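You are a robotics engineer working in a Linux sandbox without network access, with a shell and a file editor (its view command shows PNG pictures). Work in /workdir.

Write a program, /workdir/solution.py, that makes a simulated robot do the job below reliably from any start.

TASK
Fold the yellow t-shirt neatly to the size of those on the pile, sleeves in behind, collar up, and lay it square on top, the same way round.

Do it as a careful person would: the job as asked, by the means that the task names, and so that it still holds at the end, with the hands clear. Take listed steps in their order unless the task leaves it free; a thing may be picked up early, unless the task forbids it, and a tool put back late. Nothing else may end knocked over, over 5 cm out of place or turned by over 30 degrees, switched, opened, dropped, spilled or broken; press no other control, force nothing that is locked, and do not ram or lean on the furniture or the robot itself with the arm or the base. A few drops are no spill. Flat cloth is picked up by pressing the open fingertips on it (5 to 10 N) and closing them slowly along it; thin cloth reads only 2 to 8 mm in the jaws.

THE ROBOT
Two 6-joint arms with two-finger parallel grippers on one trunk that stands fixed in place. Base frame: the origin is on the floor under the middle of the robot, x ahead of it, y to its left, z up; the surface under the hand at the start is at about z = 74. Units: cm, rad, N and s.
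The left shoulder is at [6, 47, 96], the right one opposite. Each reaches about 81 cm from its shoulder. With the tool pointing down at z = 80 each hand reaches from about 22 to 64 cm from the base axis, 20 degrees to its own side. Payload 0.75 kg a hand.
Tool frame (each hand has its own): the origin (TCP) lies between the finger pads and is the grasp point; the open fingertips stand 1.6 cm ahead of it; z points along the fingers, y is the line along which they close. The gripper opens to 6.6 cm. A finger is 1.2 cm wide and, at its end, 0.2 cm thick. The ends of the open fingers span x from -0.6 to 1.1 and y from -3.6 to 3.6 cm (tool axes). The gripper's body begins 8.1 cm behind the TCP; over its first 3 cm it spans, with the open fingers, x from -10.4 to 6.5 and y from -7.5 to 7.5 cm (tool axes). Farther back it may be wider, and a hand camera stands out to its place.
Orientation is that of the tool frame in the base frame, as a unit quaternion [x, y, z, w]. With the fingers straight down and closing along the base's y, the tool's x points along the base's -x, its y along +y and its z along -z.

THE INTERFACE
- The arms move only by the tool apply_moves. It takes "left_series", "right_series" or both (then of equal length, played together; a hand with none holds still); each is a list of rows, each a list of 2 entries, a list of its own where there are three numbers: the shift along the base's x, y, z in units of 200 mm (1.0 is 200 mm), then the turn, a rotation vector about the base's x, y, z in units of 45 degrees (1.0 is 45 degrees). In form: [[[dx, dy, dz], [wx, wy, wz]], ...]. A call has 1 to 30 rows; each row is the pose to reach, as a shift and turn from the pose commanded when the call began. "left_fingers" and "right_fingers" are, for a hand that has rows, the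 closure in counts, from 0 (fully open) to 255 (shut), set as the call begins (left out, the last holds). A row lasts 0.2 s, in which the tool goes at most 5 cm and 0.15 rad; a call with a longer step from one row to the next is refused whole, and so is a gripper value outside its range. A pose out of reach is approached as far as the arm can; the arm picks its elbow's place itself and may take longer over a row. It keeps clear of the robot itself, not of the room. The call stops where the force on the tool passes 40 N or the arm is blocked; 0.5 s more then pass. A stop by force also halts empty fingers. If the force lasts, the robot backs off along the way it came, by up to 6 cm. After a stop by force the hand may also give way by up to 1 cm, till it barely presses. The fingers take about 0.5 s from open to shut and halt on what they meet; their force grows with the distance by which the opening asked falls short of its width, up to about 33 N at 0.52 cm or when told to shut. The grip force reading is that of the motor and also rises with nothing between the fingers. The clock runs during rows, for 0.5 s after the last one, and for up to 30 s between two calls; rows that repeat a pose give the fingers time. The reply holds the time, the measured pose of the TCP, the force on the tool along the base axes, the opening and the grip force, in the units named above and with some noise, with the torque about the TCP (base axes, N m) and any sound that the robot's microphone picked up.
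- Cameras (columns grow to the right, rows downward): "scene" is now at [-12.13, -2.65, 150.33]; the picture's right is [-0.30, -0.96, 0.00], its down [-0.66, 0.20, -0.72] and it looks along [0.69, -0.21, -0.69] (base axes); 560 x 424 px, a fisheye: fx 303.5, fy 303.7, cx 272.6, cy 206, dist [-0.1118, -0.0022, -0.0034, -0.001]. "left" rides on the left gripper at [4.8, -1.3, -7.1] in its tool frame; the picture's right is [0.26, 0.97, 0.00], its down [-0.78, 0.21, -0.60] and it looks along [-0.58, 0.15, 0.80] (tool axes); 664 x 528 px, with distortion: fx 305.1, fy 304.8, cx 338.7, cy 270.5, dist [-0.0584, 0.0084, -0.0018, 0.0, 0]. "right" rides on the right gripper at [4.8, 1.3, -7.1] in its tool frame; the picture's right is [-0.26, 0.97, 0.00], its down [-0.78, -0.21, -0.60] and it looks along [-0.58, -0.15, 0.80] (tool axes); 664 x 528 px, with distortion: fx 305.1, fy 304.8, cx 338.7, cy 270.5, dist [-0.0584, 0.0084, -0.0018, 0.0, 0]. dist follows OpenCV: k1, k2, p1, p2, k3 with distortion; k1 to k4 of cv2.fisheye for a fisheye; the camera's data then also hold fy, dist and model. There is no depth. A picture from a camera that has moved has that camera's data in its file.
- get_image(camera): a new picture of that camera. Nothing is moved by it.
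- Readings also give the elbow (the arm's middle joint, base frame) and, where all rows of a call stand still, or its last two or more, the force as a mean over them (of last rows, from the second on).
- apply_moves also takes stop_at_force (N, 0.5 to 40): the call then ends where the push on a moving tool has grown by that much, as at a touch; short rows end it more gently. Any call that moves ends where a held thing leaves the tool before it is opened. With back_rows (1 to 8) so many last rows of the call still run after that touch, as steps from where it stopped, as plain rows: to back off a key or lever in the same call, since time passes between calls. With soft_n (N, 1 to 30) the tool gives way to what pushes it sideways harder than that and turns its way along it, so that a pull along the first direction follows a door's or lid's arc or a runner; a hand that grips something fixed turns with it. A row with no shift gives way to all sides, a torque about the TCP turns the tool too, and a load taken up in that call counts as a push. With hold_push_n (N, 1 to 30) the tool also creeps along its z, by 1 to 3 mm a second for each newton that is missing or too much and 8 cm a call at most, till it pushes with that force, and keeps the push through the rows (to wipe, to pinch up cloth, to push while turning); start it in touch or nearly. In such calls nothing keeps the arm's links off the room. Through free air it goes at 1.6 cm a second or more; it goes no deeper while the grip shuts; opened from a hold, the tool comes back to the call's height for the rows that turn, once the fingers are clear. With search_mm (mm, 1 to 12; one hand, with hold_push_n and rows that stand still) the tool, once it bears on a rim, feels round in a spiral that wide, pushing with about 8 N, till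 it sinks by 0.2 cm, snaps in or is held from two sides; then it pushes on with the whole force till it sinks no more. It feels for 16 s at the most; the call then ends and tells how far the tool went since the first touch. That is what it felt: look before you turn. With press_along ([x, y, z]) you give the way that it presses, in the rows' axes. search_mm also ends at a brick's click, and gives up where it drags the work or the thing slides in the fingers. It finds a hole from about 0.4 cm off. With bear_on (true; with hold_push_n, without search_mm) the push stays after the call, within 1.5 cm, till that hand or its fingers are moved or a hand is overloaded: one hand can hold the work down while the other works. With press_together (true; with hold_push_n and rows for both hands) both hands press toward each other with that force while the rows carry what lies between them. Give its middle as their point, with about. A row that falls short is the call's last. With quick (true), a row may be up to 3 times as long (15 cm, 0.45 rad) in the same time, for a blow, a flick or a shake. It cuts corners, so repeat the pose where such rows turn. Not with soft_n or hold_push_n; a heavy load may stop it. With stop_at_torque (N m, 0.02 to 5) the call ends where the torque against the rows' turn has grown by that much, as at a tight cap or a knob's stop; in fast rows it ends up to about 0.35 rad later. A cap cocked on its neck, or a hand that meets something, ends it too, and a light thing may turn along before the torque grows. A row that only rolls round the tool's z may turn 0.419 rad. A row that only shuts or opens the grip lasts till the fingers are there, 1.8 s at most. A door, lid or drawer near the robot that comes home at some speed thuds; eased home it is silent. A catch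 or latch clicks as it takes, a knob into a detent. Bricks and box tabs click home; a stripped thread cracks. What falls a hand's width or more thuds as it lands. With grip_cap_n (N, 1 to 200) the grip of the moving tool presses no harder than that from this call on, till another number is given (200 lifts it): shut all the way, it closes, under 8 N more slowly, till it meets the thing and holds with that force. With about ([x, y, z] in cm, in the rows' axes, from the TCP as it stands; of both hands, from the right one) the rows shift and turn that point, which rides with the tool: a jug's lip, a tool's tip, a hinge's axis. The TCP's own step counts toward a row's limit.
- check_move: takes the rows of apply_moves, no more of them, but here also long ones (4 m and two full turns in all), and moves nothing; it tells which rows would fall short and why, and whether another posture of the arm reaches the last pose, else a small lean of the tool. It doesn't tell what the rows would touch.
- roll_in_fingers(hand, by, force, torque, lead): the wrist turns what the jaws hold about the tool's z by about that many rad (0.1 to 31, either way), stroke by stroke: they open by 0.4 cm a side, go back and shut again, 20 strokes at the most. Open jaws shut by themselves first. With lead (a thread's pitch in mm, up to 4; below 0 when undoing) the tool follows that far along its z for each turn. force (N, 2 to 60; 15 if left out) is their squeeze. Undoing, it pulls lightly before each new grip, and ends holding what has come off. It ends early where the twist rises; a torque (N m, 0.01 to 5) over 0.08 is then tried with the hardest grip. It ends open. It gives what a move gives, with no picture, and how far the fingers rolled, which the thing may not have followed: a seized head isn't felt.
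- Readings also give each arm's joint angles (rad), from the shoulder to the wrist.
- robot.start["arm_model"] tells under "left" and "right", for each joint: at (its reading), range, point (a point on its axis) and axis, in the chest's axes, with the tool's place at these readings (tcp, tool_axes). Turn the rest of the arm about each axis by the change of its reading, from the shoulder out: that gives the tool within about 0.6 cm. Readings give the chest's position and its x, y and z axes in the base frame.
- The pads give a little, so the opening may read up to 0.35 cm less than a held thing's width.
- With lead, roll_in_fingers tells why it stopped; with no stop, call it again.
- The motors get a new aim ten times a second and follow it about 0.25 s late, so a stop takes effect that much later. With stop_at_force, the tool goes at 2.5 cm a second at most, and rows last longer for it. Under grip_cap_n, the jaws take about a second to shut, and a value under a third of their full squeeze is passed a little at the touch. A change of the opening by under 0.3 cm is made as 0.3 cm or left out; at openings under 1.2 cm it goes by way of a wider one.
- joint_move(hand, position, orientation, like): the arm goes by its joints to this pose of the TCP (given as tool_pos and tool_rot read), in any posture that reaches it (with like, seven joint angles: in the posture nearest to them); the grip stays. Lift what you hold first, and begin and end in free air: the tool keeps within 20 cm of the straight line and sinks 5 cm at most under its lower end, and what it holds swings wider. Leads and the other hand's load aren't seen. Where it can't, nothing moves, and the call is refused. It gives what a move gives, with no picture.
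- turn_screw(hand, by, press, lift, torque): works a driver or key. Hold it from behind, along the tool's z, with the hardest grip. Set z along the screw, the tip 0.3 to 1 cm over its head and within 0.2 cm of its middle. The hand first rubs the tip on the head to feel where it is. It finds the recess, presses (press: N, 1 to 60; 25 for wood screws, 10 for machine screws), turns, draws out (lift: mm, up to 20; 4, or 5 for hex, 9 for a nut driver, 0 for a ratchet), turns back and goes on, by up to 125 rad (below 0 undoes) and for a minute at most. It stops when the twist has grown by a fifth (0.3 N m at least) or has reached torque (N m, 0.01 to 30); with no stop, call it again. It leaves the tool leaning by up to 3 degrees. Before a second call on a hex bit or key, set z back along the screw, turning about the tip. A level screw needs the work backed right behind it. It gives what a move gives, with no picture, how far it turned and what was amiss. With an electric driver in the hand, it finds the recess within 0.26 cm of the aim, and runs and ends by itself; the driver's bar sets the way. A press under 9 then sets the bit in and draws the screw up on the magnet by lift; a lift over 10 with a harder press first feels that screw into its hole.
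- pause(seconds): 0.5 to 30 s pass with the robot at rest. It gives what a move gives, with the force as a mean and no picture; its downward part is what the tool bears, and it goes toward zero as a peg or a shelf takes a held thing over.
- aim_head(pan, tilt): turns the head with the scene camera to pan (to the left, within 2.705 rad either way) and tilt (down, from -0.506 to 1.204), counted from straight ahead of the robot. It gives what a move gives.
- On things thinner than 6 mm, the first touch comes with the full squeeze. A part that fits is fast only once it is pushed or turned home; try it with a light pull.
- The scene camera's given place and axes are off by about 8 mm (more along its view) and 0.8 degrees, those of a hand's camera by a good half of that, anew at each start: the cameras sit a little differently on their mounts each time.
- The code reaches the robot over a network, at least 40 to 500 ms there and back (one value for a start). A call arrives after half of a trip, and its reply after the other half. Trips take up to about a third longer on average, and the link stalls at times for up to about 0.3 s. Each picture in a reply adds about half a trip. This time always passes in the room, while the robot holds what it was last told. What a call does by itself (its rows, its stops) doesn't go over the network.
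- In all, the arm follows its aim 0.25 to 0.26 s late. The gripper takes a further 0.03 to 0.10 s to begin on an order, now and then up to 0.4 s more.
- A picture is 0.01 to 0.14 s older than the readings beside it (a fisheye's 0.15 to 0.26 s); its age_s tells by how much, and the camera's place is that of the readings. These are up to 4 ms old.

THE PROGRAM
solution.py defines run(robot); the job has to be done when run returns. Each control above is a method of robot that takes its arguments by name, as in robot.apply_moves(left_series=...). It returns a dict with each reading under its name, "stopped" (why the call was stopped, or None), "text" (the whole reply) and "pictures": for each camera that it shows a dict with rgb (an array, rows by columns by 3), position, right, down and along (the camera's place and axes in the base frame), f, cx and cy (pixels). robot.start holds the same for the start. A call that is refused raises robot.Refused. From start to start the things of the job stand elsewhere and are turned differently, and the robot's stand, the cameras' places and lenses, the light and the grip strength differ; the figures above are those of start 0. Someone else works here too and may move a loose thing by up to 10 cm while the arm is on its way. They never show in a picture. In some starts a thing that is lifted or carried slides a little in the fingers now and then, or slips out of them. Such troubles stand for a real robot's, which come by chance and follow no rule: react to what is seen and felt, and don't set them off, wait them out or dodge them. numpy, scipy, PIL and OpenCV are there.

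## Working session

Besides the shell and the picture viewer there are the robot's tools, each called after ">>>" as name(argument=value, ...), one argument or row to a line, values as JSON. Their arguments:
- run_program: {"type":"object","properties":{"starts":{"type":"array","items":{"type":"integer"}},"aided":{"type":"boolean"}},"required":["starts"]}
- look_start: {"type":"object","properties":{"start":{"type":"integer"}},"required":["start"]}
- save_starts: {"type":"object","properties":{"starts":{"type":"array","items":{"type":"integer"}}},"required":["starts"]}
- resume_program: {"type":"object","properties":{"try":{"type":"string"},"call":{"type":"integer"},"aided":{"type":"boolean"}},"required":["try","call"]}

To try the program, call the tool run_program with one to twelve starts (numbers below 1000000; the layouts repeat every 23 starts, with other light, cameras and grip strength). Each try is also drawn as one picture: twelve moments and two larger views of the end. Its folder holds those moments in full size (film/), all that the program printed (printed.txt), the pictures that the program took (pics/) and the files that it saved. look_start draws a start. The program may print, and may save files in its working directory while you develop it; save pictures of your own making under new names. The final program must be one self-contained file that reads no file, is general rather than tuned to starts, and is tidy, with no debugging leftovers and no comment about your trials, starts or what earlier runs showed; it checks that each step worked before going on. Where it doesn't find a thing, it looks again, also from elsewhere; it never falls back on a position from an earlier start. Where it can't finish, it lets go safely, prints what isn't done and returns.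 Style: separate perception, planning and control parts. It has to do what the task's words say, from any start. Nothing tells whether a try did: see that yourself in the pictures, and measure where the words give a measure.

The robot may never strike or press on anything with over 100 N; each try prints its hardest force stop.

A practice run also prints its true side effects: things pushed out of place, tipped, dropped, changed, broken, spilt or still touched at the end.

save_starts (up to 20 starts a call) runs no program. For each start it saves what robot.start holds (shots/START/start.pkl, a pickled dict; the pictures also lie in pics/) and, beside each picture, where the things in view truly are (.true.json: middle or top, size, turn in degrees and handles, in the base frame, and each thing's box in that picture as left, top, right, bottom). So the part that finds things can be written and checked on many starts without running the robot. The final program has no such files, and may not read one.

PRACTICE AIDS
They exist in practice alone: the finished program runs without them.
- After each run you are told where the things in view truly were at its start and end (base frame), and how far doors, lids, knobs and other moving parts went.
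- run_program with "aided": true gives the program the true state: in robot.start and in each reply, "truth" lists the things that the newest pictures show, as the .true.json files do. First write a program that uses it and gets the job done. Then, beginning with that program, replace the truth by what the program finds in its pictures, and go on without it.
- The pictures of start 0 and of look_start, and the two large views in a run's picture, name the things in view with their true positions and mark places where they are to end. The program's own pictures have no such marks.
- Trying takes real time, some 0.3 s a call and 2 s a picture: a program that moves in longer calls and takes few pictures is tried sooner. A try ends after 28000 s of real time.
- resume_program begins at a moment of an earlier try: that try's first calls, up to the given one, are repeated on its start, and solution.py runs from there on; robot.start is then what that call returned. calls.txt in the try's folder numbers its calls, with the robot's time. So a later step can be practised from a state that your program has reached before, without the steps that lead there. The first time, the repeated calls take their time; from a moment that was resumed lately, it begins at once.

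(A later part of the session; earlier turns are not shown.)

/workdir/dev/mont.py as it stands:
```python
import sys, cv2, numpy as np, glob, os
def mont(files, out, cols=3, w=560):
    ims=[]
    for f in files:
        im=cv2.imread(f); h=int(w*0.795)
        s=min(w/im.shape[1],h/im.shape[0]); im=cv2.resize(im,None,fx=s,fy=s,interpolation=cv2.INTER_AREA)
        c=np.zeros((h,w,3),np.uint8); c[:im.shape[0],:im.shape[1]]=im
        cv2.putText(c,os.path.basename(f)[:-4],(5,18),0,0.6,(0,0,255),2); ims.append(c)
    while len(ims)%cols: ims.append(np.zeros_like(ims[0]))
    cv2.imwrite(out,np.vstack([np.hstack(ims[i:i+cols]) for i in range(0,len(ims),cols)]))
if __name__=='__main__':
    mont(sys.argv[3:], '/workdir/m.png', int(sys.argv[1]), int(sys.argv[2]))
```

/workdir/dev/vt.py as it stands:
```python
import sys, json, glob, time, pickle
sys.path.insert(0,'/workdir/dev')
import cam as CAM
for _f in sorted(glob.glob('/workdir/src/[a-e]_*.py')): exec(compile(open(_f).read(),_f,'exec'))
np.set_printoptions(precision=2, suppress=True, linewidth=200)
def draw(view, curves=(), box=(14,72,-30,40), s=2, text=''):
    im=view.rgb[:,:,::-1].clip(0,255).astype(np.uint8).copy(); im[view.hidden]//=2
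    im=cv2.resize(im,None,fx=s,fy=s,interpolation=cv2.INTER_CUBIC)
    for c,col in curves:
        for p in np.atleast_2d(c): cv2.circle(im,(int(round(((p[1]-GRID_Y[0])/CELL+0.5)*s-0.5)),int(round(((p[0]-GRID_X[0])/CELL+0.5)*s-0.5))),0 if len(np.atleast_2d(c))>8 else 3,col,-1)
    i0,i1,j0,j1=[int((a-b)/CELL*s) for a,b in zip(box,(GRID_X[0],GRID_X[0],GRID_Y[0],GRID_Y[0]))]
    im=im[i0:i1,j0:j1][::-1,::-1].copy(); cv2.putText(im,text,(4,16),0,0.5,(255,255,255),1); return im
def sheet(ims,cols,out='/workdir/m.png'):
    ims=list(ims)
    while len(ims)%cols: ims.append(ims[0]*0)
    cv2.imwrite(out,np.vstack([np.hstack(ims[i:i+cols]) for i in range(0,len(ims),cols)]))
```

>>> run_program(
  starts=[6,21,29,44,52,67,75,90,98,113,121,136],
  aided=true,
)

```text
start 6: the program ran to its end; ended at 175 s after 75 calls; force stops 0; side effects: hw pile was pushed out of place; picture: runs/026_start6/film.png
truly, at the start (base frame, cm): yellow t-shirt middle [45.6, 4.0, 74.2], its own corners (two of the hem, then the upper outer ends) [[25.1, -11.1, 74.2], [25.1, 19.1, 74.3], [55.7, 27.0, 74.3], [55.7, -19.0, 74.3]], the middle of its top edge [63.6, 4.0, 74.2], 100% lying open; folded yellow t-shirt middle [36.8, -29.3, 77.0], turned -95.0 degrees; folded yellow t-shirt middle [37.2, -30.0, 75.0], turned -98.0 degrees
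truly, at the end (base frame, cm): yellow t-shirt middle [35.0, -18.7, 79.3], its own corners (two of the hem, then the upper outer ends) [[43.0, -14.6, 78.9], [41.5, -22.7, 79.4], [41.7, -18.6, 79.0], [39.4, -16.9, 79.8]], the middle of its top edge [44.6, -17.2, 78.2], 30% lying open; folded yellow t-shirt middle [35.4, -18.7, 77.0], turned -86.0 degrees; folded yellow t-shirt middle [36.1, -19.1, 75.0], turned -89.0 degrees

start 21: the program ran to its end; ended at 175 s after 95 calls; force stops 2, the hardest at 40 N; side effects: hw pile was pushed out of place; picture: runs/026_start21/film.png
truly, at the start (base frame, cm): yellow t-shirt middle [45.6, 4.0, 74.2], its own corners (two of the hem, then the upper outer ends) [[25.1, -11.1, 74.2], [25.1, 19.1, 74.3], [55.7, 27.0, 74.3], [55.7, -19.0, 74.3]], the middle of its top edge [63.6, 4.0, 74.2], 100% lying open; folded yellow t-shirt middle [35.4, -27.4, 77.0], turned -100.0 degrees; folded yellow t-shirt middle [35.7, -28.2, 75.0], turned -103.0 degrees
truly, at the end (base frame, cm): yellow t-shirt middle [33.0, -18.0, 79.5], its own corners (two of the hem, then the upper outer ends) [[38.1, -9.4, 79.6], [39.8, -20.0, 78.6], [39.7, -19.1, 78.6], [37.8, -12.9, 79.9]], the middle of its top edge [42.7, -16.1, 78.3], 31% lying open; folded yellow t-shirt middle [34.5, -17.4, 75.0], turned -80.0 degrees

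start 29: the program ran to its end; ended at 156 s after 75 calls; force stops 0; side effects: hw pile was pushed out of place; picture: runs/026_start29/film.png
truly, at the start (base frame, cm): yellow t-shirt middle [45.6, 4.0, 74.2], its own corners (two of the hem, then the upper outer ends) [[25.1, -11.1, 74.2], [25.1, 19.1, 74.3], [55.7, 27.0, 74.3], [55.7, -19.0, 74.3]], the middle of its top edge [63.6, 4.0, 74.2], 100% lying open; folded yellow t-shirt middle [36.8, -29.3, 77.0], turned -95.0 degrees; folded yellow t-shirt middle [37.2, -30.0, 75.0], turned -98.0 degrees
truly, at the end (base frame, cm): yellow t-shirt middle [35.5, -17.8, 79.4], its own corners (two of the hem, then the upper outer ends) [[42.5, -9.0, 78.4], [41.0, -23.5, 78.4], [42.2, -23.0, 78.2], [41.4, -18.3, 78.4]], the middle of its top edge [45.9, -16.1, 77.8], 31% lying open; folded yellow t-shirt middle [35.8, -17.4, 77.0], turned -85.0 degrees; folded yellow t-shirt middle [36.5, -17.6, 75.0], turned -87.0 degrees

start 44: the program ran to its end; ended at 143 s after 63 calls; force stops 0; side effects: hw pile was pushed out of place; picture: runs/026_start44/film.png
truly, at the start (base frame, cm): yellow t-shirt middle [45.6, 4.0, 74.2], its own corners (two of the hem, then the upper outer ends) [[25.1, -11.1, 74.2], [25.1, 19.1, 74.3], [55.7, 27.0, 74.3], [55.7, -19.0, 74.3]], the middle of its top edge [63.6, 4.0, 74.2], 100% lying open; folded yellow t-shirt middle [35.4, -27.4, 77.0], turned -100.0 degrees; folded yellow t-shirt middle [35.7, -28.2, 75.0], turned -103.0 degrees
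truly, at the end (base frame, cm): yellow t-shirt middle [45.7, 11.0, 75.3], its own corners (two of the hem, then the upper outer ends) [[31.8, 8.5, 75.0], [28.6, 4.8, 74.2], [55.5, 15.7, 74.1], [53.2, 20.8, 74.1]], the middle of its top edge [61.2, 13.9, 74.2], 46% lying open; folded yellow t-shirt middle [34.9, -18.1, 77.0], turned -83.0 degrees; folded yellow t-shirt middle [35.6, -18.3, 75.0], turned -86.0 degrees

start 52: the program ran to its end; ended at 147 s after 75 calls; force stops 0; side effects: hw pile was pushed out of place; picture: runs/026_start52/film.png
truly, at the start (base frame, cm): yellow t-shirt middle [45.6, 4.0, 74.2], its own corners (two of the hem, then the upper outer ends) [[25.1, -11.1, 74.2], [25.1, 19.1, 74.3], [55.7, 27.0, 74.3], [55.7, -19.0, 74.3]], the middle of its top edge [63.6, 4.0, 74.2], 100% lying open; folded yellow t-shirt middle [36.8, -29.3, 77.0], turned -95.0 degrees; folded yellow t-shirt middle [37.2, -30.0, 75.0], turned -98.0 degrees
truly, at the end (base frame, cm): yellow t-shirt middle [34.2, -19.0, 78.6], its own corners (two of the hem, then the upper outer ends) [[41.0, -9.9, 74.9], [42.0, -27.9, 75.8], [39.0, -13.5, 79.0], [39.1, -18.7, 78.5]], the middle of its top edge [41.8, -17.3, 75.0], 30% lying open; folded yellow t-shirt middle [29.4, -20.3, 77.0], turned -71.0 degrees

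start 67: the program ran to its end; ended at 70 s after 32 calls; force stops 0; side effects: hw tee is still touched; picture: runs/026_start67/film.png
truly, at the start (base frame, cm): yellow t-shirt middle [45.6, 4.0, 74.2], its own corners (two of the hem, then the upper outer ends) [[25.1, -11.1, 74.2], [25.1, 19.1, 74.3], [55.7, 27.0, 74.3], [55.7, -19.0, 74.3]], the middle of its top edge [63.6, 4.0, 74.2], 100% lying open; folded yellow t-shirt middle [35.4, -27.4, 77.0], turned -100.0 degrees; folded yellow t-shirt middle [35.7, -28.2, 75.0], turned -103.0 degrees
truly, at the end (base frame, cm): yellow t-shirt middle [43.0, 8.2, 75.0], its own corners (two of the hem, then the upper outer ends) [[46.9, -15.1, 75.5], [66.5, 3.6, 75.5], [50.9, 30.4, 74.5], [22.5, 4.9, 74.3]], the middle of its top edge [30.1, 19.0, 76.2], 92% lying open; folded yellow t-shirt middle [35.4, -27.4, 77.0], turned -100.0 degrees; folded yellow t-shirt middle [35.7, -28.2, 75.0], turned -103.0 degrees

start 75: the program ran to its end; ended at 129 s after 63 calls; force stops 0; side effects: hw pile was pushed out of place; picture: runs/026_start75/film.png
truly, at the start (base frame, cm): yellow t-shirt middle [45.6, 4.0, 74.2], its own corners (two of the hem, then the upper outer ends) [[25.1, -11.1, 74.2], [25.1, 19.1, 74.3], [55.7, 27.0, 74.3], [55.7, -19.0, 74.3]], the middle of its top edge [63.6, 4.0, 74.2], 100% lying open; folded yellow t-shirt middle [36.8, -29.3, 77.0], turned -95.0 degrees; folded yellow t-shirt middle [37.2, -30.0, 75.0], turned -98.0 degrees
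truly, at the end (base frame, cm): yellow t-shirt middle [45.8, 13.6, 74.9], its own corners (two of the hem, then the upper outer ends) [[25.1, 11.1, 74.2], [28.0, 5.8, 74.2], [57.2, 16.5, 74.1], [49.9, 19.8, 75.9]], the middle of its top edge [61.9, 18.5, 74.2], 48% lying open; folded yellow t-shirt middle [36.0, -19.1, 77.0], turned -86.0 degrees; folded yellow t-shirt middle [36.6, -19.3, 75.0], turned -89.0 degrees

start 90: the program ran to its end; ended at 123 s after 63 calls; force stops 0; side effects: hw pile was pushed out of place; picture: runs/026_start90/film.png
truly, at the start (base frame, cm): yellow t-shirt middle [45.6, 4.0, 74.2], its own corners (two of the hem, then the upper outer ends) [[25.1, -11.1, 74.2], [25.1, 19.1, 74.3], [55.7, 27.0, 74.3], [55.7, -19.0, 74.3]], the middle of its top edge [63.6, 4.0, 74.2], 100% lying open; folded yellow t-shirt middle [35.4, -27.4, 77.0], turned -100.0 degrees; folded yellow t-shirt middle [35.7, -28.2, 75.0], turned -103.0 degrees
truly, at the end (base frame, cm): yellow t-shirt middle [46.3, 10.3, 75.0], its own corners (two of the hem, then the upper outer ends) [[27.3, 9.7, 74.4], [29.4, 1.8, 74.2], [59.0, 12.1, 74.1], [54.7, 20.4, 74.1]], the middle of its top edge [62.2, 14.4, 74.2], 54% lying open; folded yellow t-shirt middle [34.7, -18.3, 77.0], turned -84.0 degrees; folded yellow t-shirt middle [35.4, -18.4, 75.0], turned -86.0 degrees

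start 98: the program ran to its end; ended at 192 s after 84 calls; force stops 0; side effects: hw pile was pushed out of place; picture: runs/026_start98/film.png
truly, at the start (base frame, cm): yellow t-shirt middle [45.6, 4.0, 74.2], its own corners (two of the hem, then the upper outer ends) [[25.1, -11.1, 74.2], [25.1, 19.1, 74.3], [55.7, 27.0, 74.3], [55.7, -19.0, 74.3]], the middle of its top edge [63.6, 4.0, 74.2], 100% lying open; folded yellow t-shirt middle [36.8, -29.3, 77.0], turned -95.0 degrees; folded yellow t-shirt middle [37.2, -30.0, 75.0], turned -98.0 degrees
truly, at the end (base frame, cm): yellow t-shirt middle [36.6, -14.2, 79.3], its own corners (two of the hem, then the upper outer ends) [[42.8, -10.4, 78.2], [32.2, -7.1, 74.7], [41.3, -17.7, 78.2], [42.0, -14.4, 78.4]], the middle of its top edge [44.9, -15.6, 78.2], 32% lying open; folded yellow t-shirt middle [37.2, -17.0, 77.0], turned -87.0 degrees

start 113: the program ran to its end; ended at 165 s after 83 calls; force stops 0; side effects: hw pile was pushed out of place; picture: runs/026_start113/film.png
truly, at the start (base frame, cm): yellow t-shirt middle [45.6, 4.0, 74.2], its own corners (two of the hem, then the upper outer ends) [[25.1, -11.1, 74.2], [25.1, 19.1, 74.3], [55.7, 27.0, 74.3], [55.7, -19.0, 74.3]], the middle of its top edge [63.6, 4.0, 74.2], 100% lying open; folded yellow t-shirt middle [35.4, -27.4, 77.0], turned -100.0 degrees; folded yellow t-shirt middle [35.7, -28.2, 75.0], turned -103.0 degrees
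truly, at the end (base frame, cm): yellow t-shirt middle [45.1, 12.3, 75.2], its own corners (two of the hem, then the upper outer ends) [[23.2, 14.4, 74.2], [30.9, -0.2, 74.2], [55.4, 16.4, 74.1], [48.4, 14.5, 74.1]], the middle of its top edge [60.7, 18.9, 74.2], 48% lying open; folded yellow t-shirt middle [35.1, -16.7, 77.0], turned -77.0 degrees; folded yellow t-shirt middle [35.7, -16.3, 75.0], turned -79.0 degrees

start 121: the program ran to its end; ended at 169 s after 85 calls; force stops 1, the hardest at 40 N; side effects: hw pile was pushed out of place; picture: runs/026_start121/film.png
truly, at the start (base frame, cm): yellow t-shirt middle [45.6, 4.0, 74.2], its own corners (two of the hem, then the upper outer ends) [[25.1, -11.1, 74.2], [25.1, 19.1, 74.3], [55.7, 27.0, 74.3], [55.7, -19.0, 74.3]], the middle of its top edge [63.6, 4.0, 74.2], 100% lying open; folded yellow t-shirt middle [36.8, -29.3, 77.0], turned -95.0 degrees; folded yellow t-shirt middle [37.2, -30.0, 75.0], turned -98.0 degrees
truly, at the end (base frame, cm): yellow t-shirt middle [33.0, -15.3, 78.2], its own corners (two of the hem, then the upper outer ends) [[22.0, -2.4, 75.4], [37.5, -8.2, 76.6], [35.6, -28.3, 74.1], [30.6, -6.4, 75.2]], the middle of its top edge [44.4, -15.5, 78.2], 42% lying open; folded yellow t-shirt middle [35.9, -17.7, 77.0], turned -89.0 degrees

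start 136: the program ran to its end; ended at 210 s after 91 calls; force stops 3, the hardest at 49 N; side effects: hw pile was pushed out of place; picture: runs/026_start136/film.png
truly, at the start (base frame, cm): yellow t-shirt middle [45.6, 4.0, 74.2], its own corners (two of the hem, then the upper outer ends) [[25.1, -11.1, 74.2], [25.1, 19.1, 74.3], [55.7, 27.0, 74.3], [55.7, -19.0, 74.3]], the middle of its top edge [63.6, 4.0, 74.2], 100% lying open; folded yellow t-shirt middle [35.4, -27.4, 77.0], turned -100.0 degrees; folded yellow t-shirt middle [35.7, -28.2, 75.0], turned -103.0 degrees
truly, at the end (base frame, cm): yellow t-shirt middle [29.7, -14.2, 78.1], its own corners (two of the hem, then the upper outer ends) [[18.1, -7.7, 63.2], [34.3, -7.8, 74.7], [38.4, -23.3, 78.1], [23.2, -9.4, 77.0]], the middle of its top edge [38.8, -13.3, 78.2], 34% lying open; folded yellow t-shirt middle [34.7, -17.2, 77.0], turned -81.0 degrees; folded yellow t-shirt middle [35.3, -17.0, 75.0], turned -83.0 degrees
```

```bash
cd /workdir; for s in 6 21 29 44 52 67 75 90 98 113 121 136; do echo "== $s"; grep -vE "calibrated|calibration error" runs/026_start$s/log.txt | cut -c1-230 | grep -vE "^\S+ \S+ (pile|length|laid)"; done
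```

```text
== 6
[0 c0] variant 0 {'MODE': 'R', 'CREASE_AT_HEM': 5.5, 'CREASE_AT_COLLAR': 9, 'LIFT': 0, 'N5': (3.2, 4.5)}
[20 c13] shirt (64.3,4.1,-0) neck err [ 0.  -0.1] top 74.8 hem [-39.1 -15.3 -39.2  14.9]
[30 c17] pinch True l [26.4 17.2 74.3] e[0. 0. 0.] y-90 l0 w0.26 | r [26.2 -8.9 74.1] e[0. 0. 0.] y90 l0 w0.24
[50 c23] shirt (30.4,24.1,134) neck err [-0.3  0.2] top 76.8 hem [-38.7  14.4 -37.7 -13.6]
[59 c27] pinch True l [27.2 14.8 74.5] e[0. 0. 0.] y-46 l8 w0.29 | r [51.4 -5.5 74.2] e[0. 0. 0.] y159 l30 w0.35
[86 c35] shirt (60.9,18.0,10) neck err [-0.4 -0.1] top 76.6 hem [-37.7  -0.5 -38.4 -14.7]
[96 c39] pinch True l [57.9  7.8 74.9] e[0. 0. 0.] y10 l34 w0.43 | r [26.5  6.4 74.1] e[0. 0. 0.] y190 l6 w0.42
[110 c44] push way 90 len 10.8 drift 2 turn 3 aside -0.8 lean 26 depth 9.5
[126 c53] push way 90 len 3.3 drift 0 turn 0 aside -0.0 lean 26 depth 9.4
[142 c63] shirt (62.8,15.2,3) neck err [-0.7 -0.5] top 76.9 hem [-38.2  -1.4 -37.6  -1.2]
[142 c63] edges [7.  8.4]
[153 c67] pinch True l [43.2 18.  75. ] e[0. 0. 0.] y-86 l36 w0.58 | r [43.7  8.6 74.7] e[0. 0. 0.] y93 l38 w0.77
[171 c73] outline [-11.1 -10.1] [10.5 11.2]
[171 c73] packet neck [9.3 0.9] centre [-0.4  0. ] corners [ 6.4 10.7 -9.4  7.8 -8.9 -7.6  9.3 -8.4] hem [ 7.9  3.6  5.8 -4.4] top 81.3 pile moved [-0.5 -0.2  1.6]
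[171 c73] END neck [9.3 0.9] centre [-0.4  0. ] corners [ 6.4 10.7 -9.4  7.8 -8.9 -7.6  9.3 -8.4] top 81.3
== 21
[0 c0] variant 1 {'MODE': 'R', 'CREASE_AT_HEM': 6.2, 'CREASE_AT_COLLAR': 8.8, 'LIFT': 0, 'N5': (4, 5.5)}
[15 c13] shirt (64.3,4.2,-0) neck err [ 0.  -0.2] top 74.8 hem [-39.1 -15.3 -39.2  14.9]
[22 c17] pinch True l [26.4 17.3 74. ] e[0. 0. 0.] y-90 l0 w0.21 | r [26.3 -8.7 74.2] e[0. 0. 0.] y90 l1 w0.32
[40 c23] shirt (29.3,22.3,137) neck err [-0.1  0.5] top 76.8 hem [-38.1  14.5 -38.4 -14. ]
[47 c27] pinch True l [26.9 12.5 74.1] e[0. 0. 0.] y-43 l9 w0.3 | r [51.3 -6.2 74.3] e[0. 0. 0.] y157 l26 w0.3
[71 c35] shirt (61.4,17.4,11) neck err [-0.3  0.7] top 77.7 hem [-37.4   1.1 -37.7 -14.7]
[78 c39] pinch True l [58.8  7.5 74.4] e[0. 0. 0.] y6 l34 w0.46 | r [28.6  5.1 74.2] e[0. 0. 0.] y191 l6 w0.32
[90 c44] push way 90 len 9.9 drift -0 turn 5 aside -1.0 lean 26 depth 9.5
[98 c49] STOP stopped in row 3 (right hand): the force on the tool passed its limit at 40 N (the readings are from after the stop); the commanded pose is now the me l [ 38.4  39.7 104. ] e[ 0.4 -0.3  2. ] y-78 l3 w4.99 | r [ 35.3 
[101 c52] push way 90 len 6.4 drift 0 turn 0 aside -0.0 lean 26 depth 8.7
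[110 c58] STOP stopped in row 3 (right hand): the force on the tool passed its limit at 40 N (the readings are from after the stop); the commanded pose is now the me l [ 38.   40.1 101.6] e[-0.   0.1 -0.4] y-79 l1 w4.99 | r [ 35.2
[113 c61] push way -90 len 10.9 drift 2 turn -4 aside 0.3 lean 26 depth 9.5
[130 c71] push way 90 len 8.1 drift -6 turn -7 aside 2.4 lean 26 depth 7.9
[149 c83] shirt (62.5,15.6,9) neck err [-0.3 -0.4] top 77.1 hem [-37.7   2.  -36.7  -2.7]
[149 c83] edges [8.6 8.2]
[156 c87] pinch True l [42.7 17.3 74.6] e[0. 0. 0.] y-81 l36 w0.71 | r [43.8  8.  75.1] e[0. 0. 0.] y95 l37 w0.76
[172 c93] outline [-10.5 -11.3] [10.2 10.9]
[172 c93] packet neck [ 8.8 -0.2] centre [-1.  -0.1] corners [  5.7  10.1  -9.5   9.1  -9.6  -7.8   7.9 -10.4] hem [ 5.7  7.3  5.2 -3.5] top 81.6 pile moved [-0.1 -0.5 -0.8]
[172 c93] END neck [ 8.8 -0.2] centre [-1.  -0.1] corners [  5.7  10.1  -9.5   9.1  -9.6  -7.8   7.9 -10.4] top 81.6
== 29
[0 c0] variant 2 {'MODE': 'R', 'CREASE_AT_HEM': 7, 'CREASE_AT_COLLAR': 8.6, 'LIFT': 0, 'N5': (2.2, 4.5)}
[18 c13] shirt (64.3,4.2,0) neck err [-0.  -0.2] top 74.8 hem [-39.2 -15.3 -39.2  14.9]
[25 c17] pinch True l [26.4 17.2 74.3] e[0. 0. 0.] y-90 l0 w0.32 | r [26.6 -8.7 74. ] e[0. 0. 0.] y90 l0 w0.35
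[44 c23] shirt (31.1,24.2,133) neck err [-0.5  0.1] top 76.0 hem [-38.3  14.4 -38.5 -13.9]
[53 c27] pinch True l [28.1 14.9 74.4] e[0. 0. 0.] y-47 l8 w0.38 | r [50.5 -6.5 74. ] e[0. 0. 0.] y158 l18 w0.38
[78 c35] shirt (61.1,18.9,15) neck err [-0.3 -0.3] top 76.6 hem [-37.9   5.3 -38.3 -15.3]
[87 c39] pinch True l [58.8  9.1 74.8] e[0. 0. 0.] y10 l32 w0.35 | r [28.7  2.9 74. ] e[0. 0. 0.] y195 l6 w0.38
[99 c44] push way 90 len 10.9 drift 2 turn 4 aside -0.9 lean 26 depth 9.5
[112 c53] push way 90 len 4.5 drift 2 turn 1 aside -0.6 lean 26 depth 9.5
[127 c63] shirt (63.1,15.1,10) neck err [-0.5 -0.5] top 76.7 hem [-38.2   5.4 -37.3  -2.6]
[127 c63] edges [8.1 7.5]
[136 c67] pinch True l [43.4 16.9 75.1] e[0. 0. 0.] y-80 l35 w0.59 | r [44.7  7.4 74.7] e[0. 0. 0.] y95 l37 w0.77
[152 c73] outline [-11.4  -9.8] [10.7 10.6]
[152 c73] packet neck [10.2  0.4] centre [-0.3 -0.4] corners [ 7.5 10.4 -8.7  7.7 -9.6 -7.5 10.1 -8. ] hem [ 7.4  7.8  4.6 -6.5] top 81.8 pile moved [-0.7 -0.1  1.1]
[152 c73] END neck [10.2  0.4] centre [-0.3 -0.4] corners [ 7.5 10.4 -8.7  7.7 -9.6 -7.5 10.1 -8. ] top 81.8
== 44
[0 c0] variant 3 {'MODE': 'R', 'CREASE_AT_HEM': 6.2, 'CREASE_AT_COLLAR': 9.3, 'LIFT': 0, 'N5': (3.2, 3.5)}
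[20 c13] shirt (64.2,4.2,-0) neck err [ 0.1 -0.2] top 74.8 hem [-39.  -15.4 -39.1  14.8]
[30 c17] pinch True l [26.4 17.1 74. ] e[0. 0. 0.] y-90 l1 w0.22 | r [26.1 -8.8 74.1] e[0. 0. 0.] y89 l0 w0.31
[50 c23] shirt (29.8,22.8,136) neck err [-0.5  0.1] top 77.4 hem [-37.7  14.4 -37.3 -12.6]
[59 c27] pinch True l [26.8 13.  74.1] e[0. 0. 0.] y-44 l8 w0.37 | r [51.1 -6.1 74.2] e[0. 0. 0.] y162 l20 w0.25
[86 c35] shirt (61.0,17.7,13) neck err [-0.2 -0.7] top 78.4 hem [-30.4  -0.6 -36.2 -14.3]
[96 c39] pinch True l [58.9  7.3 74.6] e[0. 0. 0.] y9 l39 w0.43 | r [29.8  3.8 74.3] e[0. 0. 0.] y193 l6 w0.43
[109 c44] push way 90 len 9.9 drift 0 turn 5 aside -0.9 lean 26 depth 9.5
[125 c53] push way 90 len 2.9 drift -9 turn -1 aside 2.2 lean 26 depth 9.9
[142 c63] Traceback  f(*a, **k); after(r, *a, **k); return r
  File "solution.py", line 265, in find_shirt
    raise Trouble('the shirt does not lie as it should')
<run_path>.Trouble: the shirt does not lie as it should

== 52
[0 c0] variant 4 {'MODE': 'Z', 'CREASE_AT_HEM': 8, 'CREASE_AT_COLLAR': 8.5, 'LIFT': 15, 'N5': (3.2, 4.5)}
[16 c13] shirt (64.4,4.3,0) neck err [-0.1 -0.3] top 74.8 hem [-39.5 -15.1 -39.2  15.1]
[23 c17] pinch True l [26.6 17.2 74.2] e[0. 0. 0.] y-89 l0 w0.3 | r [26.6 -8.9 74.2] e[0. 0. 0.] y90 l0 w0.27
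[41 c23] shirt (31.6,23.6,134) neck err [-0.2  0.2] top 76.0 hem [-37.9  14.1 -37.8 -13.9]
[49 c27] pinch True l [28.6 14.3 74.4] e[0. 0. 0.] y-46 l8 w0.44 | r [50.8 -7.4 74.2] e[0. 0. 0.] y154 l18 w0.4
[74 c35] shirt (61.7,19.2,17) neck err [-0.5 -0.3] top 76.5 hem [-38.    6.3 -38.2 -15. ]
[82 c39] pinch True l [60.   9.2 74.7] e[0. 0. 0.] y11 l36 w0.46 | r [30.1  1.5 74.2] e[0. 0. 0.] y197 l6 w0.36
[94 c44] push way 90 len 10.8 drift 3 turn 6 aside -1.3 lean 26 depth 9.5
[107 c53] push way 90 len 2.8 drift 0 turn 0 aside -0.0 lean 26 depth 10.0
[120 c63] shirt (63.6,16.1,14) neck err [-0.9 -0.9] top 76.6 hem [-38.5   8.3 -37.7  -5.3]
[120 c63] edges [7.7 7.9]
[129 c67] pinch True l [43.8 15.9 75. ] e[0. 0. 0.] y-76 l35 w0.59 | r [46.   6.8 74.9] e[0. 0. 0.] y94 l39 w0.55
[145 c73] outline [-15.6 -10.4] [ 7.  11.4]
[145 c73] packet neck [12.7 -1.2] centre [ 5.  -0.3] corners [ 13.7   9.   -2.4   8.4  -5.7  -6.4   8.9 -12.2] hem [ 14.4   6.1   9.4 -11.3] top 81.0 pile moved [-6.8 -0.7 12.6]
[145 c73] END neck [12.7 -1.2] centre [ 5.  -0.3] corners [ 13.7   9.   -2.4   8.4  -5.7  -6.4   8.9 -12.2] top 81.0
== 67
[0 c0] variant 5 {'MODE': 'Z', 'CREASE_AT_HEM': 8, 'CREASE_AT_COLLAR': 8.5, 'LIFT': 13, 'N5': (4, 5.5)}
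[21 c13] shirt (64.7,4.1,0) neck err [-0.4 -0.1] top 74.8 hem [-39.7 -15.1 -39.6  15.1]
[30 c17] pinch True l [27.1 16.9 74.1] e[0. 0. 0.] y-90 l0 w0.36 | r [26.8 -9.1 74.3] e[0. 0. 0.] y90 l0 w0.36
[50 c23] shirt (30.8,21.7,137) neck err [0.1 0.6] top 77.3 hem [-36.2  13.3 -37.4 -13.6]
[67 c31] pinch True l [28.6 12.4 74.2] e[ 0.  -0.1  0. ] y-43 l8 w0.42 | r [51.5 -8.  74.5] e[0. 0. 0.] y152 l16 w0.18
[70 c32] STOP stopped in row 4 (right hand): the held thing left the tool; the commanded pose is now the measured one l [29.3 13.7 79.5] e[0. 0. 0.] y-43 l7 w0.42 | r [51.9 -7.6 78.3] e[0. 0. 0.] y149 l13 w0.0
[70 c32] Traceback  ({stopped or "a hand is empty"})')
<run_path>.Trouble: the shirt was not carried all the way (stopped in row 4 (right hand): the held thing left the tool; the commanded pose is now the measured one)

== 75
[0 c0] variant 6 {'MODE': 'Z', 'CREASE_AT_HEM': 7.3, 'CREASE_AT_COLLAR': 8.7, 'LIFT': 15, 'N5': (2.2, 4.5)}
[17 c13] shirt (64.3,4.3,0) neck err [ 0.  -0.3] top 74.8 hem [-39.3 -15.1 -39.1  15.1]
[25 c17] pinch True l [26.3 17.  74.2] e[0. 0. 0.] y-89 l0 w0.27 | r [26.5 -8.9 74.2] e[0. 0. 0.] y90 l0 w0.24
[45 c23] shirt (33.8,25.1,130) neck err [0.5 2.8] top 77.2 hem [-37.3  15.  -36.3 -12.4]
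[53 c27] pinch True l [30.1 16.  74.4] e[0. 0. 0.] y-50 l8 w0.48 | r [51.  -6.1 74.5] e[0. 0. 0.] y105 l24 w0.48
[79 c35] shirt (61.8,21.7,18) neck err [-0.3 -0.2] top 76.8 hem [-38.7   1.6 -37.8 -14.8]
[87 c39] pinch True l [60.1 11.6 74.6] e[0. 0. 0.] y13 l30 w0.44 | r [30.4  4.1 74.2] e[0. 0. 0.] y198 l6 w0.51
[100 c44] push way 90 len 10.9 drift 2 turn 5 aside -1.1 lean 26 depth 9.5
[114 c53] push way 90 len 2.9 drift 0 turn 0 aside -0.0 lean 26 depth 9.9
[128 c63] Traceback  f(*a, **k); after(r, *a, **k); return r
  File "solution.py", line 265, in find_shirt
    raise Trouble('the shirt does not lie as it should')
<run_path>.Trouble: the shirt does not lie as it should

== 90
[0 c0] variant 7 {'MODE': 'Z', 'CREASE_AT_HEM': 7.3, 'CREASE_AT_COLLAR': 8.7, 'LIFT': 17, 'N5': (3.2, 3.5)}
[17 c13] shirt (64.3,4.1,-0) neck err [ 0.  -0.1] top 74.8 hem [-39.1 -15.2 -39.2  15. ]
[25 c17] pinch True l [26.4 17.2 74. ] e[0. 0. 0.] y-90 l0 w0.24 | r [26.3 -8.8 74.1] e[0. 0. 0.] y90 l1 w0.32
[44 c23] shirt (30.1,22.8,136) neck err [-0.2  0.4] top 77.3 hem [-37.   14.6 -37.3 -12.7]
[52 c27] pinch True l [27.5 13.4 74.1] e[0. 0. 0.] y-44 l8 w0.38 | r [50.3 -6.8 74.2] e[0. 0. 0.] y156 l18 w0.26
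[76 c35] shirt (62.0,16.9,13) neck err [-0.3  1.4] top 77.9 hem [-34.6   3.1 -37.  -14.7]
[84 c39] pinch True l [59.7  6.9 74.5] e[0. 0. 0.] y8 l42 w0.37 | r [31.   2.4 74.3] e[0. 0. 0.] y193 l7 w0.49
[96 c44] push way 90 len 9.9 drift -0 turn 5 aside -0.9 lean 26 depth 9.5
[109 c53] push way 90 len 2.5 drift -11 turn -1 aside 2.5 lean 26 depth 10.3
[123 c63] Traceback  f(*a, **k); after(r, *a, **k); return r
  File "solution.py", line 265, in find_shirt
    raise Trouble('the shirt does not lie as it should')
<run_path>.Trouble: the shirt does not lie as it should

== 98
[0 c0] variant 8 {'MODE': 'Y', 'CREASE_AT_HEM': 8.3, 'CREASE_AT_COLLAR': 8.6, 'LIFT': 15, 'N5': (3.2, 4.5)}
[20 c13] shirt (64.2,4.1,0) neck err [ 0.1 -0.1] top 74.8 hem [-39.1 -15.  -39.   15.2]
[29 c17] pinch True l [26.2 17.  74.3] e[0. 0. 0.] y-90 l0 w0.22 | r [26.2 -9.1 74.2] e[0. 0. 0.] y90 l0 w0.23
[48 c23] shirt (31.0,24.1,135) neck err [ 0.  -0.8] top 76.6 hem [-36.3  15.4 -38.8 -13. ]
[58 c27] pinch True l [28.3 14.8 74.5] e[0. 0. 0.] y-44 l8 w0.43 | r [50.  -6.  74.3] e[0. 0. 0.] y155 l22 w0.37
[84 c35] shirt (62.1,17.4,13) neck err [-0.2 -0.3] top 76.6 hem [-37.2   7.3 -38.  -15. ]
[93 c39] pinch True l [59.5  7.7 74.8] e[0. 0. 0.] y3 l34 w0.39 | r [29.3  1.6 74.2] e[0. 0. 0.] y192 l6 w0.44
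[106 c44] push way 90 len 11.0 drift 2 turn 4 aside -1.0 lean 26 depth 9.5
[122 c53] push way 90 len 4.8 drift 2 turn 1 aside -0.6 lean 26 depth 9.2
[139 c63] shirt (63.9,15.0,11) neck err [-1.3 -0.9] top 76.9 hem [-38.5   7.8 -37.5  -3.8]
[139 c63] edges [8.8 8.7]
[148 c67] pinch True l [43.3 16.1 75.1] e[0. 0. 0.] y-79 l36 w0.53 | r [45.   6.8 74.7] e[0. 0. 0.] y96 l37 w0.54
[162 c72] edges [ 9.8 10.8]
[162 c72] on table: end -1.5 fold 21.4 neck [-1.1  0. ] hem [ -4.2   6.7  -6.4 -10.4] corners [ -3.2  11.3 -19.9   9.6 -19.3  -8.5  -2.1  -9.8] 77.7
[172 c76] pinch True l [40.4 15.9 75.4] e[0. 0. 0.] y-80 l35 w0.54 | r [42.3  4.8 74.8] e[0. 0. 0.] y101 l36 w0.65
[188 c82] outline [-11.6 -10.7] [11.1 11.3]
[188 c82] packet neck [7.8 1. ] centre [-0.5  2.8] corners [  8.9   9.7 -10.3  11.   -9.2  -2.4   9.4  -9.6] hem [ 5.9  6.3 -4.5 10.1] top 84.3 pile moved [ 0.1 -0.1  0. ]
[188 c82] END neck [7.8 1. ] centre [-0.5  2.8] corners [  8.9   9.7 -10.3  11.   -9.2  -2.4   9.4  -9.6] top 84.3
== 113
[0 c0] variant 9 {'MODE': 'Y', 'CREASE_AT_HEM': 8.3, 'CREASE_AT_COLLAR': 8.6, 'LIFT': 16.5, 'N5': (4, 5.5)}
[18 c13] shirt (64.2,4.1,-0) neck err [ 0.1 -0.1] top 74.8 hem [-39.1 -15.3 -39.1  14.9]
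[26 c17] pinch True l [26.3 17.1 74. ] e[0. 0. 0.] y-90 l0 w0.23 | r [26.2 -8.9 74.2] e[0. 0. 0.] y90 l0 w0.2
[44 c23] shirt (32.7,25.3,130) neck err [-0.2  4.6] top 77.0 hem [-37.4  13.8 -35.9 -13.8]
[52 c27] pinch True l [29.1 16.2 74.1] e[0. 0. 0.] y-50 l8 w0.31 | r [48.4 -6.5 74.4] e[0. 0. 0.] y115 l12 w0.47
[77 c35] shirt (61.2,21.2,19) neck err [-0.8  0.6] top 78.9 hem [-37.9   7.3 -37.7 -15.2]
[86 c39] pinch True l [59.8 11.2 74.5] e[0. 0. 0.] y15 l32 w0.39 | r [30.5  1.8 74.2] e[0. 0. 0.] y199 l6 w0.39
[98 c44] push way 90 len 9.9 drift 0 turn 5 aside -1.0 lean 26 depth 9.5
[113 c53] push way 90 len 3.4 drift -5 turn -1 aside 1.3 lean 26 depth 9.6
[125 c61] push way -90 len 5.9 drift 2 turn -4 aside 0.8 lean 26 depth 9.5
[144 c71] push way 90 len 6.0 drift -0 turn -7 aside 2.0 lean 26 depth 8.8
[165 c83] Traceback  f(*a, **k); after(r, *a, **k); return r
  File "solution.py", line 265, in find_shirt
    raise Trouble('the shirt does not lie as it should')
<run_path>.Trouble: the shirt does not lie as it should

== 121
[0 c0] variant 10 {'MODE': 'Y', 'CREASE_AT_HEM': 8.3, 'CREASE_AT_COLLAR': 8.6, 'LIFT': 15, 'N5': (2.2, 4.5)}
[16 c13] shirt (64.2,4.3,0) neck err [ 0.1 -0.3] top 74.8 hem [-39.2 -15.2 -39.1  15. ]
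[23 c17] pinch True l [26.3 17.1 74.3] e[0. 0. 0.] y-90 l0 w0.25 | r [26.3 -8.9 74.1] e[0. 0. 0.] y90 l0 w0.31
[42 c23] shirt (31.0,23.9,134) neck err [-0.4 -0.4] top 76.3 hem [-37.6  15.3 -36.4 -11.8]
[49 c27] pinch True l [28.  14.7 74.5] e[0. 0. 0.] y-46 l8 w0.42 | r [49.7 -7.3 74.2] e[0. 0. 0.] y149 l18 w0.48
[73 c35] shirt (61.3,18.4,14) neck err [-0.1 -0.3] top 76.5 hem [-35.8   3.8 -38.4 -15.3]
[82 c39] pinch True l [59.1  8.5 74.8] e[0. 0. 0.] y9 l34 w0.42 | r [28.8  1.6 74.1] e[0. 0. 0.] y194 l6 w0.42
[94 c44] push way 90 len 10.8 drift 2 turn 4 aside -0.9 lean 26 depth 9.5
[103 c50] STOP stopped in row 3 (right hand): the force on the tool passed its limit at 40 N (the readings are from after the stop); the commanded pose is now the me l [ 38.4  39.7 104.1] e[ 0.4 -0.3  2.1] y-74 l3 w5.04 | r [ 37.1
[107 c53] push way 90 len 6.1 drift 0 turn 0 aside -0.0 lean 26 depth 8.7
[122 c64] shirt (63.0,16.0,13) neck err [-0.6 -1.3] top 76.7 hem [-35.9   5.5 -38.2  -3.6]
[122 c64] edges [7.8 7.7]
[130 c68] pinch True l [42.6 16.2 75.1] e[0. 0. 0.] y-77 l35 w0.81 | r [44.5  6.9 74.8] e[0. 0. 0.] y98 l39 w0.81
[142 c73] edges [9.  9.4]
[142 c73] on table: end -1.3999999999999995 fold 21.0 neck [-1.3  0.8] hem [-6.5  7.4 -5.  -7.3] corners [ -2.8   9.2 -20.6   7.3 -19.7  -7.8  -1.9  -9.6] 77.5
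[150 c77] pinch True l [41.1 16.8 75.2] e[0. 0. 0.] y-77 l35 w0.34 | r [43.7  5.5 75. ] e[0. 0. 0.] y103 l35 w0.42
[166 c83] outline [-14.1 -12.2] [11.3 15.6]
[166 c83] packet neck [8.5 2.1] centre [-2.9  2.5] corners [  5.4  11.  -16.3  13.1  -3.9 -13.3  11.   -3.3] hem [-13.6  15.5   1.8   9.5] top 82.3 pile moved [ 0.1 -0.2 -0.9]
[166 c83] END neck [8.5 2.1] centre [-2.9  2.5] corners [  5.4  11.  -16.3  13.1  -3.9 -13.3  11.   -3.3] top 82.3
== 136
[0 c0] variant 11 {'MODE': 'Y', 'CREASE_AT_HEM': 7.5, 'CREASE_AT_COLLAR': 8.8, 'LIFT': 16.5, 'N5': (3.2, 3.5)}
[20 c13] shirt (64.2,4.1,-0) neck err [ 0.1 -0.1] top 74.8 hem [-39.  -15.3 -39.1  14.9]
[29 c17] pinch True l [26.4 17.2 74.1] e[0. 0. 0.] y-90 l0 w0.21 | r [26.2 -8.8 74.2] e[0. 0. 0.] y90 l1 w0.42
[50 c23] shirt (34.9,26.8,124) neck err [-0.9  8.3] top 77.8 hem [-39.7  11.7 -34.1 -14.8]
[59 c27] pinch True l [30.3 18.  74.1] e[0. 0. 0.] y-56 l8 w0.29 | r [49.1 -7.9 74.4] e[0. 0. 0.] y119 l12 w0.46
[86 c35] shirt (60.0,22.9,24) neck err [-1.1  2.5] top 78.3 hem [-38.6   6.6 -37.  -15.3]
[96 c39] pinch True l [59.4 12.6 74.6] e[0. 0. 0.] y19 l30 w0.69 | r [31.1  2.1 74.2] e[0. 0. 0.] y204 l6 w0.32
[110 c44] push way 90 len 10.2 drift 0 turn 6 aside -1.0 lean 26 depth 9.5
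[120 c49] STOP stopped in row 3 (right hand): the force on the tool passed its limit at 49 N (the readings are from after the stop); the commanded pose is now the me l [ 38.3  39.7 103.9] e[ 0.3 -0.3  1.9] y-65 l3 w4.98 | r [ 34.9
[124 c52] push way 90 len 6.2 drift 0 turn 0 aside -0.0 lean 26 depth 8.7
[134 c57] STOP stopped in row 3 (right hand): the force on the tool passed its limit at 40 N (the readings are from after the stop); the commanded pose is now the me l [ 37.9  40.1 101.5] e[-0.1  0.1 -0.5] y-66 l1 w4.98 | r [ 35. 
[139 c60] push way 90 len 3.3 drift -8 turn -1 aside 1.8 lean 26 depth 7.9
[148 c65] STOP stopped in row 3 (right hand): the force on the tool passed its limit at 40 N (the readings are from after the stop); the commanded pose is now the me l [ 38.   40.  101.6] e[-0.   0.  -0.4] y-66 l1 w4.98 | r [ 34.5
[155 c70] shirt (62.0,19.5,20) neck err [-0.6  2.5] top 77.2 hem [-40.    6.3 -35.8  -4. ]
[155 c70] edges [6.6 8. ]
[165 c74] pinch True l [42.1 16.5 74.7] e[0. 0. 0.] y-70 l35 w0.5 | r [45.2  7.7 75.2] e[0. 0. 0.] y96 l41 w0.82
[172 c75] STOP left hand : row 29 (row 29: the arm would meet the robot's body; short by 1.2 cm and 0.0 rad) l [27.2 11.7 77.3] e[0. 0. 0.] y-70 l34 w0.5 | r [29.9  1.4 76.3] e[0. 0. 0.] y110 l35 w0.44
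[179 c79] edges [9.9 9.6]
[179 c79] on table: end -1.8999999999999995 fold 21.9 neck [-1.3  3.5] hem [-6.1  8.2 -7.1 -9.3] corners [ -7.1  10.7 -20.8   6.8 -21.3  -7.5  -2.6  -8.7] 78.0
[189 c83] pinch True l [38.6 16.7 74.6] e[0. 0. 0.] y-70 l36 w0.61 | r [42.6  5.6 75.2] e[0. 0. 0.] y111 l37 w0.67
[206 c89] outline [-12.1  -9.8] [10.  15.2]
[206 c89] packet neck [4.7 3.2] centre [-4.5  3.7] corners [-12.5  15.7 -15.6   7.8   6.5  -8.3   7.5   7.7] hem [-14.9  12.    1.1   9.3] top 81.9 pile moved [ 0.1 -0.4 -0.1]
[206 c89] END neck [4.7 3.2] centre [-4.5  3.7] corners [-12.5  15.7 -15.6   7.8   6.5  -8.3   7.5   7.7] top 81.9
```

```bash
cd /workdir/dev; python st.py 026 6 1.2 1; cp ../m.png ../m1.png; python st.py 026 6 1.4 2 3; cp ../m.png ../m2.png; python mont.py 4 400 $(for s in 6 21 29 52 98 121 136; do ls ../runs/026_start$s/pics/*_right.png | tail -1; done); cp ../m.png ../m3.png
```

```text
(no output)
```

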